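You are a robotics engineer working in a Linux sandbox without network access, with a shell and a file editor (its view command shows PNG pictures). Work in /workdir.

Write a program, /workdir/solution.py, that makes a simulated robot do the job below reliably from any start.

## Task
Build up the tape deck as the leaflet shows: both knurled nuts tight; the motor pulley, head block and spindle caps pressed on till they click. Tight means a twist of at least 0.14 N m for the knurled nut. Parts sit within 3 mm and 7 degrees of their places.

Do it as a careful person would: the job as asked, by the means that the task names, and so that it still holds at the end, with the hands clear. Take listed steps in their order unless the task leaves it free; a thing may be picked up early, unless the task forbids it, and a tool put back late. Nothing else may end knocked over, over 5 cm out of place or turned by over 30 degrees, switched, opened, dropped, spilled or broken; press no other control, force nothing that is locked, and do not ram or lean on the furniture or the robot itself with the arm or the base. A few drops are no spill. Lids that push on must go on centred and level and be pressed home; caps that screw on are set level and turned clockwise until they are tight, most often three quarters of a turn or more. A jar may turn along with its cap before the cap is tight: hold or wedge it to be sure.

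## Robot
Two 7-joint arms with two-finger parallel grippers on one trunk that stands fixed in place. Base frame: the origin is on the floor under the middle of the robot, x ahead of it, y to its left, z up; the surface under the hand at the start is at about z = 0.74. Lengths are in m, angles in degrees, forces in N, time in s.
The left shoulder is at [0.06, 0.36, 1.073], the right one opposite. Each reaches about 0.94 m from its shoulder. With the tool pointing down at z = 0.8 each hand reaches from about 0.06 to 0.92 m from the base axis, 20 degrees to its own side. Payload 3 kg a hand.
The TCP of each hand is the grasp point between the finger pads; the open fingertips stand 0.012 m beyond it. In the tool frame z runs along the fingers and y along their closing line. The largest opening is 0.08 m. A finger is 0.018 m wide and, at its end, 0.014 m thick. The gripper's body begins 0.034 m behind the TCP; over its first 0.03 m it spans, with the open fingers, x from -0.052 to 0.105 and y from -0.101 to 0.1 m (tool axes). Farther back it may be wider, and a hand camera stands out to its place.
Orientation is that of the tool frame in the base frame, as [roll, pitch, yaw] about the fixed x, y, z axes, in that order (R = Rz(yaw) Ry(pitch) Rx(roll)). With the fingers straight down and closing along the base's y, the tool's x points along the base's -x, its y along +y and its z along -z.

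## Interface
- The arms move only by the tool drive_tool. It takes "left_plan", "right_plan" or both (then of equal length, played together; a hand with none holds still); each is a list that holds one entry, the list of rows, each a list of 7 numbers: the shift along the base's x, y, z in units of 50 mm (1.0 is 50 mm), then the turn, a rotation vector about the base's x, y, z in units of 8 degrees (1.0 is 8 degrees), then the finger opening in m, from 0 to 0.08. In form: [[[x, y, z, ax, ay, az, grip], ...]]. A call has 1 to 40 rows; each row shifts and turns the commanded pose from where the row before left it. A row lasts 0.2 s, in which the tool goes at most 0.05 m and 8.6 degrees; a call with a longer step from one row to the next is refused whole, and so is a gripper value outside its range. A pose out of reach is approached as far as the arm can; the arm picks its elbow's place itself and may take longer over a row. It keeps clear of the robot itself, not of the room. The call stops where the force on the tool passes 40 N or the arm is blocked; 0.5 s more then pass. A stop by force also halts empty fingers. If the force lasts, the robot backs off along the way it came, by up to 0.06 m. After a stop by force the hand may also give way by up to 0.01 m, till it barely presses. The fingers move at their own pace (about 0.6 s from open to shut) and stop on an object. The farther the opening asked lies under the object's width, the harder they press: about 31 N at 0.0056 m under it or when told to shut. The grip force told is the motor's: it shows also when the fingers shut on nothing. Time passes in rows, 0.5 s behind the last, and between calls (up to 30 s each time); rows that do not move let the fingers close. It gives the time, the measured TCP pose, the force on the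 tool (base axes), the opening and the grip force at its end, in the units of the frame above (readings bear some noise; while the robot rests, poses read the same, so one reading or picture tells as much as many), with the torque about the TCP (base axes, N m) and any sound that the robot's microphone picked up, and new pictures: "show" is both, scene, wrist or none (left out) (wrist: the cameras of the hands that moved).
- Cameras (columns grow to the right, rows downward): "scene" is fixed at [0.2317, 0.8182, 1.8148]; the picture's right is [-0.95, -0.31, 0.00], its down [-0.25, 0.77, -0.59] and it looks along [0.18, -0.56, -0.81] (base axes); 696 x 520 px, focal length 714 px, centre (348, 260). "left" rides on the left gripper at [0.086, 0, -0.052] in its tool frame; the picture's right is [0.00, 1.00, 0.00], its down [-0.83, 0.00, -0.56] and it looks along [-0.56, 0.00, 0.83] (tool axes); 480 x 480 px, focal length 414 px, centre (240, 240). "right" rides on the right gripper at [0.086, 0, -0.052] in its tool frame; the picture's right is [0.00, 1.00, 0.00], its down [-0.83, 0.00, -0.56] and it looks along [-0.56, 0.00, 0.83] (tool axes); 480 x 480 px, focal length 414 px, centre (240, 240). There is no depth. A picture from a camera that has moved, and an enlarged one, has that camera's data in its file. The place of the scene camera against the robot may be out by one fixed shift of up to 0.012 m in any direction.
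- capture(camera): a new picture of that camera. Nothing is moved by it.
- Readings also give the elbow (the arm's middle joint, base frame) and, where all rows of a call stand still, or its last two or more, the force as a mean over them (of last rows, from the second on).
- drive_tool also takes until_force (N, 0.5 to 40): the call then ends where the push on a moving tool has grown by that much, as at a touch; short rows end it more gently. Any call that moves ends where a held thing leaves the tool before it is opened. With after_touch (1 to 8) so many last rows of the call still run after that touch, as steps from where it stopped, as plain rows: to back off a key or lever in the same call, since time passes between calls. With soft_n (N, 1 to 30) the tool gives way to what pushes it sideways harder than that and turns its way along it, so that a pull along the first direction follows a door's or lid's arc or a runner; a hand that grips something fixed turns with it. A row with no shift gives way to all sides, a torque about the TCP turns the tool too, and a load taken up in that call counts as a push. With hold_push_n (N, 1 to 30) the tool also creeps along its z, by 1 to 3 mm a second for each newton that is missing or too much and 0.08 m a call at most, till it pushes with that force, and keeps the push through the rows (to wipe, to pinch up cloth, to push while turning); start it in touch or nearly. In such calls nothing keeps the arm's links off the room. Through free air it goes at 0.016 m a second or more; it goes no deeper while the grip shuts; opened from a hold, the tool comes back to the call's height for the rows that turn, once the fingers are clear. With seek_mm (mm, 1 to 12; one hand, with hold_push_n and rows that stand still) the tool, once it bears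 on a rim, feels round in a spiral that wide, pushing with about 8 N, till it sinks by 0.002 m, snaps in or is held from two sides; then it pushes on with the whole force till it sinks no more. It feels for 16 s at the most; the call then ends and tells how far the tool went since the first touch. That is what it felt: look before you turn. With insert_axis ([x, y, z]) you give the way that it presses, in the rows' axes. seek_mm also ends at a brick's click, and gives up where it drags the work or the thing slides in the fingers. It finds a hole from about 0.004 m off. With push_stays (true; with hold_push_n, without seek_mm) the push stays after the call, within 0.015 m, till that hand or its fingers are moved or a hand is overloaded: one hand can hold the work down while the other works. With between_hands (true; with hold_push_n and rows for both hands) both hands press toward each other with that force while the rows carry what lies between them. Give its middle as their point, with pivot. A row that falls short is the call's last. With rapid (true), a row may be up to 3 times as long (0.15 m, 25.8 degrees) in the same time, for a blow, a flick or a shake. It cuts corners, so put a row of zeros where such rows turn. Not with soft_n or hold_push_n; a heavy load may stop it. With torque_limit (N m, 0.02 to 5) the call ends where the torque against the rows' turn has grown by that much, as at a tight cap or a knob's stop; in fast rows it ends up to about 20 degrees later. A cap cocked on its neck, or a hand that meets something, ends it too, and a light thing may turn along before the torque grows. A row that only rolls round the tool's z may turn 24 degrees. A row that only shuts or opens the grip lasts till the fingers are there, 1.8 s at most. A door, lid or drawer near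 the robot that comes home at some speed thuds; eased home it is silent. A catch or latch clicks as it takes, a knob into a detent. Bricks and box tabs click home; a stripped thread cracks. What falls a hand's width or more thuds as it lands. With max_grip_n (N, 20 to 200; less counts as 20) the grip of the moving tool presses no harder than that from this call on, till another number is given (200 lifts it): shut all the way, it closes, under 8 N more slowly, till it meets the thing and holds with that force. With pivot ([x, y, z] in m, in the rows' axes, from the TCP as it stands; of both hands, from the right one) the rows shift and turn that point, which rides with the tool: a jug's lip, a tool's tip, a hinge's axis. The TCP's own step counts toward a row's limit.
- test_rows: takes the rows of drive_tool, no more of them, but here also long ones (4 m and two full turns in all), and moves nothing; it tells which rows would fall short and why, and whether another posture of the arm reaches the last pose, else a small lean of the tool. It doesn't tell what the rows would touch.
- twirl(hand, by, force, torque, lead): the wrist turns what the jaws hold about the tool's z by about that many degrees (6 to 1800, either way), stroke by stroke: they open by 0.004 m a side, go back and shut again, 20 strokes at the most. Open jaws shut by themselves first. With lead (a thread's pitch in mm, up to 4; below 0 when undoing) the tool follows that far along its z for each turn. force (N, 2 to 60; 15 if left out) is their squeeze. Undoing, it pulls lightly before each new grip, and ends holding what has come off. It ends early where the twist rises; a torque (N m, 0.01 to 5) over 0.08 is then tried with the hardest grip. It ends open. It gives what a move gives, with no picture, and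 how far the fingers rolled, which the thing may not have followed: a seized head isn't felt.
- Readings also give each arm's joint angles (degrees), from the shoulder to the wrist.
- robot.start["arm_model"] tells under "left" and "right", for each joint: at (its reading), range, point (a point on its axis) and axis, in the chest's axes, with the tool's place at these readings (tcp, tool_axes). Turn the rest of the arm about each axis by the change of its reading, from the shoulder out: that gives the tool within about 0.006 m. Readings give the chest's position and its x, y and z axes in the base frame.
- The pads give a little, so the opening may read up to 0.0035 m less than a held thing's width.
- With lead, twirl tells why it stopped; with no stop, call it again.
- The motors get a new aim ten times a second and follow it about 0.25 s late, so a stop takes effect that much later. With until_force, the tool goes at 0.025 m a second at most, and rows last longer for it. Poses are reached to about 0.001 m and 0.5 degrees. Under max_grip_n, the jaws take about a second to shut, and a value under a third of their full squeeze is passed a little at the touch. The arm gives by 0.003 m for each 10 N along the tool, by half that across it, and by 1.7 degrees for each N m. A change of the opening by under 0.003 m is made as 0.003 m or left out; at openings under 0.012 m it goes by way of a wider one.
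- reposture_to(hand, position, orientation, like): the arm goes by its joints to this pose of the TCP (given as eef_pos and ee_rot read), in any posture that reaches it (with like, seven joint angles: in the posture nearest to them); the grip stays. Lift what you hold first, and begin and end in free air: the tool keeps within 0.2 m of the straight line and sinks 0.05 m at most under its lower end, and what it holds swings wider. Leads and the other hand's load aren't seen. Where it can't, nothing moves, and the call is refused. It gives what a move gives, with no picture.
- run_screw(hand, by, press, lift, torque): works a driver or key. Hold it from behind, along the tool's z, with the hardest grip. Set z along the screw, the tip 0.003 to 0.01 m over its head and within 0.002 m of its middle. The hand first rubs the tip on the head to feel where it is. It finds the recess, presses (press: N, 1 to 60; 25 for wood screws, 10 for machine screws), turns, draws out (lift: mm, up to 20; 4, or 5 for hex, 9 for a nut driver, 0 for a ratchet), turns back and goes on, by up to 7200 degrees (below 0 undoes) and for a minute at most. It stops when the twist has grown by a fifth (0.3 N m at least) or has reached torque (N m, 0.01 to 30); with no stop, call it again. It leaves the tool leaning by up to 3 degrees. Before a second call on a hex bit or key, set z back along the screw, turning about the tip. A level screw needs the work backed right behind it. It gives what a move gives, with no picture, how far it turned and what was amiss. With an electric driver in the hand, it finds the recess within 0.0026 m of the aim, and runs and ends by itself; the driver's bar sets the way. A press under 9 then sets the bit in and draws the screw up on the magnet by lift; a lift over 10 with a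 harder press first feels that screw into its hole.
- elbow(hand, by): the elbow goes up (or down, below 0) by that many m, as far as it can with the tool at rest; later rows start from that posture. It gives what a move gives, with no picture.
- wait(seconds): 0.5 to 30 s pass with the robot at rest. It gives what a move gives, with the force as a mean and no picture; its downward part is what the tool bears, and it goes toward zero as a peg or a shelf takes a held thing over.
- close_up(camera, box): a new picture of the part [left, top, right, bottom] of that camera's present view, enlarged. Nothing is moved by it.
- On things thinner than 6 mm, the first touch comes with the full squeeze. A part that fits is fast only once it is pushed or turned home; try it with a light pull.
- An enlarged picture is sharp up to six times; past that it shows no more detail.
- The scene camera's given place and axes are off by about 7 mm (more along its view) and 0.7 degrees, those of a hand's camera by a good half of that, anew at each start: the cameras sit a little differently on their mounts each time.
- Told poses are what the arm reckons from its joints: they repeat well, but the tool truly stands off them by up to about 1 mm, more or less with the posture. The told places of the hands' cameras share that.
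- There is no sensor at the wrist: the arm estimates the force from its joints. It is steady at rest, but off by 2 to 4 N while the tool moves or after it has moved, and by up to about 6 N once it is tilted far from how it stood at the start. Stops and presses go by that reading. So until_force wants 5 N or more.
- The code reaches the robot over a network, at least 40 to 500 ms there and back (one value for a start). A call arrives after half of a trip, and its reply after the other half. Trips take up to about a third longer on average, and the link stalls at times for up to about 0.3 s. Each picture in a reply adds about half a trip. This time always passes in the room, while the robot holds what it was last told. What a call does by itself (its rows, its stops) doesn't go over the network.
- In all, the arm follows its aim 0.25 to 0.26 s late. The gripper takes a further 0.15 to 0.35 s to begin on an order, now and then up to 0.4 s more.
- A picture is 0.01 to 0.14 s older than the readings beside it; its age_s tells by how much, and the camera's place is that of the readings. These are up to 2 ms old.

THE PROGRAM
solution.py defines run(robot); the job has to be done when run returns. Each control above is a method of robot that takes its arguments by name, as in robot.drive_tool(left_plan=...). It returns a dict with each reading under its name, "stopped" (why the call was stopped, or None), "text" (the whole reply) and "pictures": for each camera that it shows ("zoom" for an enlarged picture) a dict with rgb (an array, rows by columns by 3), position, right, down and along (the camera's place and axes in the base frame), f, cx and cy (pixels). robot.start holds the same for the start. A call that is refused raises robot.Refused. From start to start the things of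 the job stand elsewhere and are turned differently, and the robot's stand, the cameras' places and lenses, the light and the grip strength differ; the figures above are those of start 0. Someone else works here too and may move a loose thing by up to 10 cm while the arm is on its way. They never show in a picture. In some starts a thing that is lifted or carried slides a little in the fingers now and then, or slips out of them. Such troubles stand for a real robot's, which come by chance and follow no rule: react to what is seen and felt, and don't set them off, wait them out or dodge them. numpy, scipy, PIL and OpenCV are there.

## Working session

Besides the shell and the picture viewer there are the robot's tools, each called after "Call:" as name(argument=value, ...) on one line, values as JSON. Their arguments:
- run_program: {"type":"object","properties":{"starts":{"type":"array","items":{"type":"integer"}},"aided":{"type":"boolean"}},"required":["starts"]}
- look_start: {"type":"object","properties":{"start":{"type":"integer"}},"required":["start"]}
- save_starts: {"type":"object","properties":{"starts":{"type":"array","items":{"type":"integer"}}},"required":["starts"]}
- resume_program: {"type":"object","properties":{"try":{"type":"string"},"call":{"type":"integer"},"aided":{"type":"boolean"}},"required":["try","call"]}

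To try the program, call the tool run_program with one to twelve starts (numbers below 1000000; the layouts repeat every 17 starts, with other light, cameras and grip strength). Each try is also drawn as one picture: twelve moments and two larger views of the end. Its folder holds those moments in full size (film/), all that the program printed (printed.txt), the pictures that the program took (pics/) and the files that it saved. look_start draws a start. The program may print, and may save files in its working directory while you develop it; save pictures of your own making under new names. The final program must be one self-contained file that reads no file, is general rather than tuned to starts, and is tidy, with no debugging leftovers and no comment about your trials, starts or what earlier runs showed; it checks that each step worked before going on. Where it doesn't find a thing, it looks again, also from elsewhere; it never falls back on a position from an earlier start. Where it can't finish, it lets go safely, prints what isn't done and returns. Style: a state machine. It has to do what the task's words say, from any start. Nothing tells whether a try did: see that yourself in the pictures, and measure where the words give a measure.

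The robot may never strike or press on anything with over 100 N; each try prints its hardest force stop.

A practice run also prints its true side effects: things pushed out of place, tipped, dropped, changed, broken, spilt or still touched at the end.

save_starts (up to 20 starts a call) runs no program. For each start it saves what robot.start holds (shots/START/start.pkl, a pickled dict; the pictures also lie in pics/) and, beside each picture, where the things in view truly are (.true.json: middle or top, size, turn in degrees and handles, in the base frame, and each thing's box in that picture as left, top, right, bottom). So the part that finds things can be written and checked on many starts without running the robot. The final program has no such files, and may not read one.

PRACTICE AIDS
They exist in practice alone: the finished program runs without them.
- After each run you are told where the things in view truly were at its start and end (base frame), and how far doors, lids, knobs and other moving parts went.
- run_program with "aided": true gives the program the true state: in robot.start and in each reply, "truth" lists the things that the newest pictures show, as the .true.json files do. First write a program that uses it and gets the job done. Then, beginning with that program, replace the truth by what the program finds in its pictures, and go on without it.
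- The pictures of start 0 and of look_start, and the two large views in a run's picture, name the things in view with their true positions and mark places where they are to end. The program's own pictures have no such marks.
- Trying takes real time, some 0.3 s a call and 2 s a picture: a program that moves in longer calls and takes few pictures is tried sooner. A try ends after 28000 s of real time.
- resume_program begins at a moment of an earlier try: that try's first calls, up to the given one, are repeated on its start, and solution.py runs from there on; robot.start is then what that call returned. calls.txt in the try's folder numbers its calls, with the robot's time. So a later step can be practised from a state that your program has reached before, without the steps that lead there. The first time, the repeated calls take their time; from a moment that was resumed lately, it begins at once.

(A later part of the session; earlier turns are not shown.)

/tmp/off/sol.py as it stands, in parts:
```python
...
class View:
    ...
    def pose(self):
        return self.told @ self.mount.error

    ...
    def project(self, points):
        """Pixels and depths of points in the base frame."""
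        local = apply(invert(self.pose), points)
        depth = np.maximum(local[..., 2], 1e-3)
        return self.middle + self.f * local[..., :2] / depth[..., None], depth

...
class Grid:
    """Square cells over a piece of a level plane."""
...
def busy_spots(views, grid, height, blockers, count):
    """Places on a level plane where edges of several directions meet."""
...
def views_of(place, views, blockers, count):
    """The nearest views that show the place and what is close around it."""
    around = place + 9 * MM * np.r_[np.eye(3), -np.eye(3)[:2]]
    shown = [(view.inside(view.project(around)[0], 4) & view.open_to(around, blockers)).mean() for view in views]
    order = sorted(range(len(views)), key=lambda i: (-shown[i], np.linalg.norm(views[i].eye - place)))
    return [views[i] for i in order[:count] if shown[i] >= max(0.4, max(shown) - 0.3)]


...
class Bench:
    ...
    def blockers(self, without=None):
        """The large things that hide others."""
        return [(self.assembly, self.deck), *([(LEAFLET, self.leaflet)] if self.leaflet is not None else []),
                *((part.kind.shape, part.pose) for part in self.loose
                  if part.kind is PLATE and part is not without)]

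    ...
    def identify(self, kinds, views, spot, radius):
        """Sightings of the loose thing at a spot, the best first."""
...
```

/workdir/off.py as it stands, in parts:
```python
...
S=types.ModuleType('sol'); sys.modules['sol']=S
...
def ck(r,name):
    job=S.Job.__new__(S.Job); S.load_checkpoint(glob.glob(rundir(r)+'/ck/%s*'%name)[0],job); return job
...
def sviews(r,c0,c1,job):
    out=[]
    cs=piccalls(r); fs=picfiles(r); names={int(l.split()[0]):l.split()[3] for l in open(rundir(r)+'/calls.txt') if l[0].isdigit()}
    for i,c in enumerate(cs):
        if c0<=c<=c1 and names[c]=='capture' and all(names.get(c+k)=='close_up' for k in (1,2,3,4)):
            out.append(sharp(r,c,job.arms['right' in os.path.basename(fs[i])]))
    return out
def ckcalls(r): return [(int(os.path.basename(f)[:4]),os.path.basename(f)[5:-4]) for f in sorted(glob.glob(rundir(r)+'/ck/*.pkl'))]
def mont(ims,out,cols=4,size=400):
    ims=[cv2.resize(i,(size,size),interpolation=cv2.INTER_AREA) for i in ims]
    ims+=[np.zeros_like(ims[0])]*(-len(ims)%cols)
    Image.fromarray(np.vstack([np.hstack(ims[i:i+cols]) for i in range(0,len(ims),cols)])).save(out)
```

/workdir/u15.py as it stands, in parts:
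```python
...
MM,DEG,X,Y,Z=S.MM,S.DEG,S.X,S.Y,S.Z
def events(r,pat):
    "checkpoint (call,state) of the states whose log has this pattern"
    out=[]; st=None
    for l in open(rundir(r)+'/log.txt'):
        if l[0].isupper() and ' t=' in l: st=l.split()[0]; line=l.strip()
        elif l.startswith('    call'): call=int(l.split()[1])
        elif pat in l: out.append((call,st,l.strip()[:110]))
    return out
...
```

```bash
cd /workdir && for s in 111 112 113 114; do echo == $s; grep -v "^    " runs/030_start$s/log.txt | grep -B5 -A4 "^NOPRESS spin" | sed -E 's/the force on the tool changed.*as far along as [a-z]*/TOUCH /' | cut -c1-150; done; echo; echo normal; grep -h -v "^    " runs/029*/log.txt | grep -B6 "^RELEASE.*spindle" | sed -E 's/the force on the tool changed.*as far along as [a-z]*/TOUCH /' | grep -E "reply|proud|press" | cut -c1-130 | head -40
```

```text
== 111
  held 0.8648 0.9346 [-0.416  0.327 -0.982] [-0.122 -0.004  0.001] at [-0.22   0.327 13.043]
  deck 0.622 1.414 [-0.401 -0.441 -0.012  2.401]
  settle [0.115 0.157 0.17 ] [ 0.062 -0.042  0.099]
  proud 1.93 xy [ 0.185 -0.157]
PRESS t=3687 spindle cap left [ 18  36   6 102  -5  41  21]
NOPRESS spindle cap
RELEASE t=3687 spindle cap left [ 18  36   6 102  -5  41  21]
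CHECK t=3690 spindle cap left [ 17  32   6 101  -4  46  21]
  deck 0.6277 1.316 [-0.568 -0.478 -0.187  1.812]
  check 0.9057 1 [0.209 0.016 1.835] 0.1637
== 112
  deck 0.6679 1.595 [-0.058 -0.391  0.176 -1.306]
  settle [ 0.311 -0.308 -0.343] [-0.084 -0.026  0.201]
  reply right stopped in row 11 (right hand): TOUCH  None [351.158 -18.056 835.287] 0.0144
  proud 1.243 xy [0.189 1.008]
PRESS t=2504 spindle cap right [ 44  11   4 146  -2  21 -18]
NOPRESS spindle cap
RELEASE t=2504 spindle cap right [ 44  11   4 146  -2  21 -18]
CHECK t=2508 spindle cap right [ 43   3   5 147   0  29 -20]
  deck 0.6569 1.544 [ 0.028 -0.363  0.358 -1.241]
  check 0.8921 1 [-0.118  0.537  2.251] 0.4749
== 113
  held 0.8725 0.9797 [-0.294  0.066 -0.524] [ 0.17  -0.006 -0.001] at [ 0.3    0.066 12.321]
  deck 0.6729 0.859 [ 0.109 -0.8    0.93   3.611]
  settle [-0.353  0.06  -0.254] [-0.105  0.245 -0.258]
  proud 0.6542 xy [1.253 0.34 ]
PRESS t=2200 spindle cap right [41 42 -4 91  4 45 14]
NOPRESS spindle cap
RELEASE t=2200 spindle cap right [41 42 -4 91  4 45 14]
  reply right None snap [612.328  64.513 834.006] 0.025
CHECK t=2203 spindle cap right [41 38 -4 91  3 49 14]
  deck 0.6598 0.7817 [ 0.165 -0.837  0.886  3.208]
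--
  held 0.8695 0.7066 [-0.193  0.072  0.24 ] [ 0.145 -0.004 -0.001] at [-2.511  0.072 13.521]
  deck 0.675 1.414 [ 0.073 -0.97   0.829 -3.332]
  settle [0.197 0.384 1.045] [-0.119  0.074 -0.334]
  proud 1.055 xy [0.303 0.216]
PRESS t=2405 spindle cap right [ 35  30 -10 114   9  35  17]
NOPRESS spindle cap
RELEASE t=2405 spindle cap right [ 35  30 -10 114   9  35  17]
CHECK t=2409 spindle cap right [ 36  24 -11 115   7  40  19]
  deck 0.6879 1.352 [ 0.1   -0.662  0.613 -4.068]
  check 0.9078 1 [0.174 0.277 1.744] 0.0547
== 114
  deck 0.697 0.9563 [ 0.425 -0.039  0.506  3.119]
  settle [-0.357 -0.568  0.193] [ 0.285  0.029 -0.113]
  settle [0.222 0.185 0.034] [ 0.314  0.02  -0.086]
  proud 1.066 xy [0.078 0.415]
PRESS t=2768 spindle cap right [ 39  56  12  66 -12  57   5]
NOPRESS spindle cap
RELEASE t=2768 spindle cap right [ 39  56  12  66 -12  57   5]
CHECK t=2772 spindle cap right [ 39  52  13  67 -11  61   5]
  deck 0.6975 0.9301 [0.837 0.164 0.445 4.954]
  check 0.8827 0.9949 [-0.247  0.707  1.824] 0.2586
--
  held 0.9255 0.9826 [-0.262  0.442  0.025] [-0.032 -0.009  0.   ] at [ 2.799  0.442 13.521]
  deck 0.6977 1.279 [-0.23   0.304  0.298  1.282]
  settle [0.284 0.202 0.009] [-0.117 -0.207  0.097]
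  proud 0.591 xy [0.516 0.098]
PRESS t=3208 spindle cap left [ 8 44  7 88 -7 47 22]
NOPRESS spindle cap
RELEASE t=3208 spindle cap left [ 8 44  7 88 -7 47 22]
CHECK t=3211 spindle cap left [ 8 39  8 89 -7 51 22]
  deck 0.7006 1.272 [-0.281  0.144  0.518  1.722]
  check 0.9142 1 [0.228 0.235 1.25 ] 0.1685

normal
  proud 0.8075 xy [0.444 0.143]
  reply right None snap [496.889  87.978 833.94 ] 0.0143
  press 16 (0.3 -1.4 15) 0.8339
  proud 1.798 xy [ 0.32  -0.078]
  reply right None snap [662.477 114.374 834.039] 0.0139
  press 16 (-5.3 -4.5 15.4) 0.834
  proud 0.6233 xy [0.863 0.598]
  reply right None snap [519.109  52.399 836.788] 0.0134
  press 16 (-0.7 -0.8 15.8) 0.8368
  proud 0.4795 xy [0.816 0.324]
  reply right None snap [ 515.158 -116.165  834.567] 0.0137
  press 16 (-1.7 -1.6 14.8) 0.8346
  reply right stopped in row 9 (right hand): TOUCH  None [540.614   4.513 835.431] 0.014
  proud 0.7763 xy [0.789 0.161]
  reply right None snap [540.714   4.813 834.331] 0.014
  press 16 (-0.7 -2.8 15.6) 0.8343
  proud 0.7041 xy [0.086 0.409]
  reply right None snap [386.696  71.238 834.727] 0.014
  press 16 (0.3 -3.1 14) 0.8347
  proud 0.2508 xy [0.192 0.74 ]
  reply right None snap [559.281  79.055 834.214] 0.0141
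  press 16 (-2.4 -2.6 15.1) 0.8342
  reply right stopped in row 9 (right hand): TOUCH  None [392.254  90.258 835.043] 0.0141
  proud 1.333 xy [0.156 0.234]
  reply right None snap [392.254  90.458 833.943] 0.0141
  press 16 (-0.5 -1.6 14.8) 0.8339
  proud 1.08 xy [0.471 0.234]
  reply right None snap [576.042  68.076 835.222] 0.014
  press 16 (-4.5 -2.7 17.4) 0.8352
  proud 1.004 xy [0.561 0.297]
  reply right None snap [729.979  -1.395 834.919] 0.014
  press 16 (-7.9 -3.5 16.3) 0.8349
  proud 0.7778 xy [0.397 0.534]
  reply right None snap [415.837  99.347 834.49 ] 0.0141
  press 16 (-1.4 0.2 14.7) 0.8345
  proud 0.7932 xy [0.372 0.807]
  reply right None snap [568.563 169.044 833.942] 0.0143
  press 16 (-3 -4.2 16.9) 0.8339
  proud 1.299 xy [0.73  0.242]
  reply right None snap [627.155  -1.731 835.387] 0.014
```

```bash
cd /workdir && cat > /tmp/a.py <<'E'
import sys; sys.path.insert(0,'/workdir')
from u15 import *
np.set_printoptions(precision=3,suppress=True)
ims=[]
for r,truth in (('030_start114',[(0.591,-0.237,.748),(0.601,-0.303,.748),(0.601,-0.303,.748)]),('030_start111',[(0.793,-0.146,.748),(0.65,0.182,0.784),(0.65,0.182,0.784),(0.65,0.182,0.784),(0.65,0.182,0.784)])):
    cs=ckcalls(r)
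    for (call,st,l),p in zip(events(r,'no spindle cap is in sight'),truth):
        p=np.array(p)
        c0=[c for c,n in cs if n=='SURVEY' and c<call][-1]
        job=ck(r,'%04d_CHOOSE'%call); b=job.bench
        views=sviews(r,c0,call,job); bl=b.blockers()
        vs=S.views_of(p,views,bl,3)
        print(r,c0,call,'views',len(views),'see',len(vs),'loose',[(q.kind.name,q.middle,int(q.worth*1e3),q.spare) for q in b.loose][:5])
        middles=np.array([pose[:2,3] for _,pose in b.boards]); grid=S.Grid(middles.min(0)-(0.26,0.32),middles.max(0)+(0.32,0.22),1.5*MM)
        spots=S.busy_spots(views,grid,b.table+15*MM,bl,200)
        d=np.linalg.norm(np.array(spots)-p[:2],axis=1); print('   spots',len(spots),'near',[(i,int(d[i]*1e3)) for i in np.flatnonzero(d<0.025)])
        print('   ident',[(q.kind.name,q.middle,int(q.worth*1e3)) for q in b.identify([S.CAP],views,p[:2],20*MM)[:2]])
        for v in (vs+[None]*3)[:3]:
            if v is None: ims.append(np.zeros((100,100,3),np.uint8)); continue
            c=v.project(p)[0].astype(int); pad=np.pad(v.rgb,((80,80),(80,80),(0,0))); ims.append(pad[c[1]:c[1]+160,c[0]:c[0]+160])
mont(ims,'/tmp/m.png',6,200)
E
python /tmp/a.py
```

```text
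030_start114 1025 1332 views 11 see 3 loose [('reel table', array([ 0.835, -0.175,  0.76 ]), 72, True), ('reel table', array([ 0.78 , -0.162,  0.778]), 48, True), ('guide roller', array([ 0.908, -0.378,  0.75 ]), 70, True), ('guide roller', array([ 0.905, -0.387,  0.753]), 38, True)]
   spots 92 near [(6, 8)]
   ident [('spindle cap', array([ 0.59 , -0.237,  0.749]), 27), ('spindle cap', array([ 0.591, -0.236,  0.748]), 23)]
030_start114 1587 1706 views 11 see 3 loose []
   spots 86 near [(3, 8)]
   ident [('spindle cap', array([ 0.601, -0.303,  0.75 ]), 16), ('spindle cap', array([ 0.599, -0.303,  0.753]), 14)]
030_start114 1707 1793 views 11 see 3 loose []
   spots 87 near [(2, 7)]
   ident [('spindle cap', array([ 0.601, -0.303,  0.75 ]), 22), ('spindle cap', array([ 0.601, -0.304,  0.747]), 17)]
030_start111 1687 1821 views 11 see 2 loose []
   spots 96 near [(4, 7)]
   ident [('spindle cap', array([ 0.797, -0.144,  0.746]), 86), ('spindle cap', array([ 0.797, -0.144,  0.746]), 85)]
030_start111 1822 1904 views 11 see 3 loose []
   spots 99 near []
   ident [('spindle cap', array([0.65 , 0.183, 0.784]), 119), ('spindle cap', array([0.65 , 0.183, 0.784]), 118)]
030_start111 1905 1991 views 11 see 3 loose []
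   spots 101 near []
   ident [('spindle cap', array([0.65 , 0.183, 0.784]), 122), ('spindle cap', array([0.65 , 0.183, 0.784]), 122)]
030_start111 1992 2078 views 11 see 3 loose []
   spots 105 near []
   ident [('spindle cap', array([0.65 , 0.183, 0.784]), 125), ('spindle cap', array([0.65 , 0.183, 0.784]), 125)]
030_start111 2079 2163 views 11 see 3 loose []
   spots 101 near []
   ident [('spindle cap', array([0.65 , 0.182, 0.784]), 124), ('spindle cap', array([0.65 , 0.182, 0.784]), 124)]
```

View /tmp/m.png

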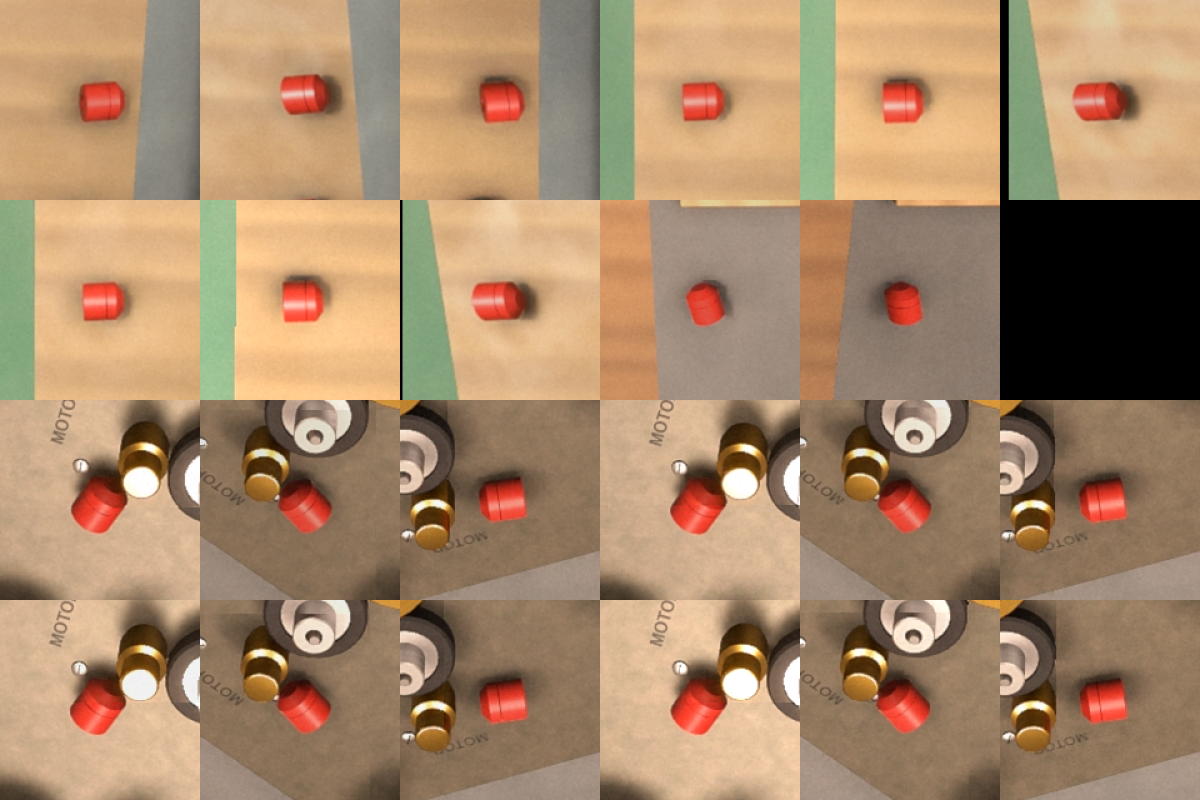

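```bash
cd /workdir && ls && wc -l src/*.py && cat /tmp/a.py
```

```text
__pycache__
a.txt
b.txt
build.py
data
dev.py
devhooks.py
dims.py
dropmode.txt
e1.py
e_drop.py
e_self.py
ed.py
ex.py
ex2.py
mkexp.py
mont.py
off.py
pics
pl.sh
resume.txt
runs
shots
sol_023.py
solution.py
src
start0
t1.py
t10.py
t11.py
t12.py
t13.py
t14.py
t15.py
t16.py
t17.py
t18.py
t19.py
t2.py
t20.py
t21.py
t22.py
t23.py
t24.py
t25.py
t26.py
t27.py
t28.py
t3.py
t4.py
t5.py
t6.py
t7.py
t8.py
t9.py
truths.py
u1.py
u10.py
u11.py
u12.py
u13.py
u14.py
u15.py
u16.py
u17.py
u18.py
u19.py
u1b.py
u2.py
u3.py
u4.py
u5.py
u6.py
u7.py
u8.py
u9.py
v
   101 src/a_geom.py
   194 src/b_shape.py
   251 src/c_models.py
   207 src/d_fit.py
   305 src/e_search.py
    79 src/f_space.py
   391 src/g_arm.py
   261 src/h_bench.py
   267 src/i_plan.py
   383 src/j_job.py
  2439 total
import sys; sys.path.insert(0,'/workdir')
from u15 import *
np.set_printoptions(precision=3,suppress=True)
ims=[]
for r,truth in (('030_start114',[(0.591,-0.237,.748),(0.601,-0.303,.748),(0.601,-0.303,.748)]),('030_start111',[(0.793,-0.146,.748),(0.65,0.182,0.784),(0.65,0.182,0.784),(0.65,0.182,0.784),(0.65,0.182,0.784)])):
    cs=ckcalls(r)
    for (call,st,l),p in zip(events(r,'no spindle cap is in sight'),truth):
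        p=np.array(p)
        c0=[c for c,n in cs if n=='SURVEY' and c<call][-1]
        job=ck(r,'%04d_CHOOSE'%call); b=job.bench
        views=sviews(r,c0,call,job); bl=b.blockers()
        vs=S.views_of(p,views,bl,3)
        print(r,c0,call,'views',len(views),'see',len(vs),'loose',[(q.kind.name,q.middle,int(q.worth*1e3),q.spare) for q in b.loose][:5])
        middles=np.array([pose[:2,3] for _,pose in b.boards]); grid=S.Grid(middles.min(0)-(0.26,0.32),middles.max(0)+(0.32,0.22),1.5*MM)
        spots=S.busy_spots(views,grid,b.table+15*MM,bl,200)
        d=np.linalg.norm(np.array(spots)-p[:2],axis=1); print('   spots',len(spots),'near',[(i,int(d[i]*1e3)) for i in np.flatnonzero(d<0.025)])
        print('   ident',[(q.kind.name,q.middle,int(q.worth*1e3)) for q in b.identify([S.CAP],views,p[:2],20*MM)[:2]])
        for v in (vs+[None]*3)[:3]:
            if v is None: ims.append(np.zeros((100,100,3),np.uint8)); continue
            c=v.project(p)[0].astype(int); pad=np.pad(v.rgb,((80,80),(80,80),(0,0))); ims.append(pad[c[1]:c[1]+160,c[0]:c[0]+160])
mont(ims,'/tmp/m.png',6,200)
```

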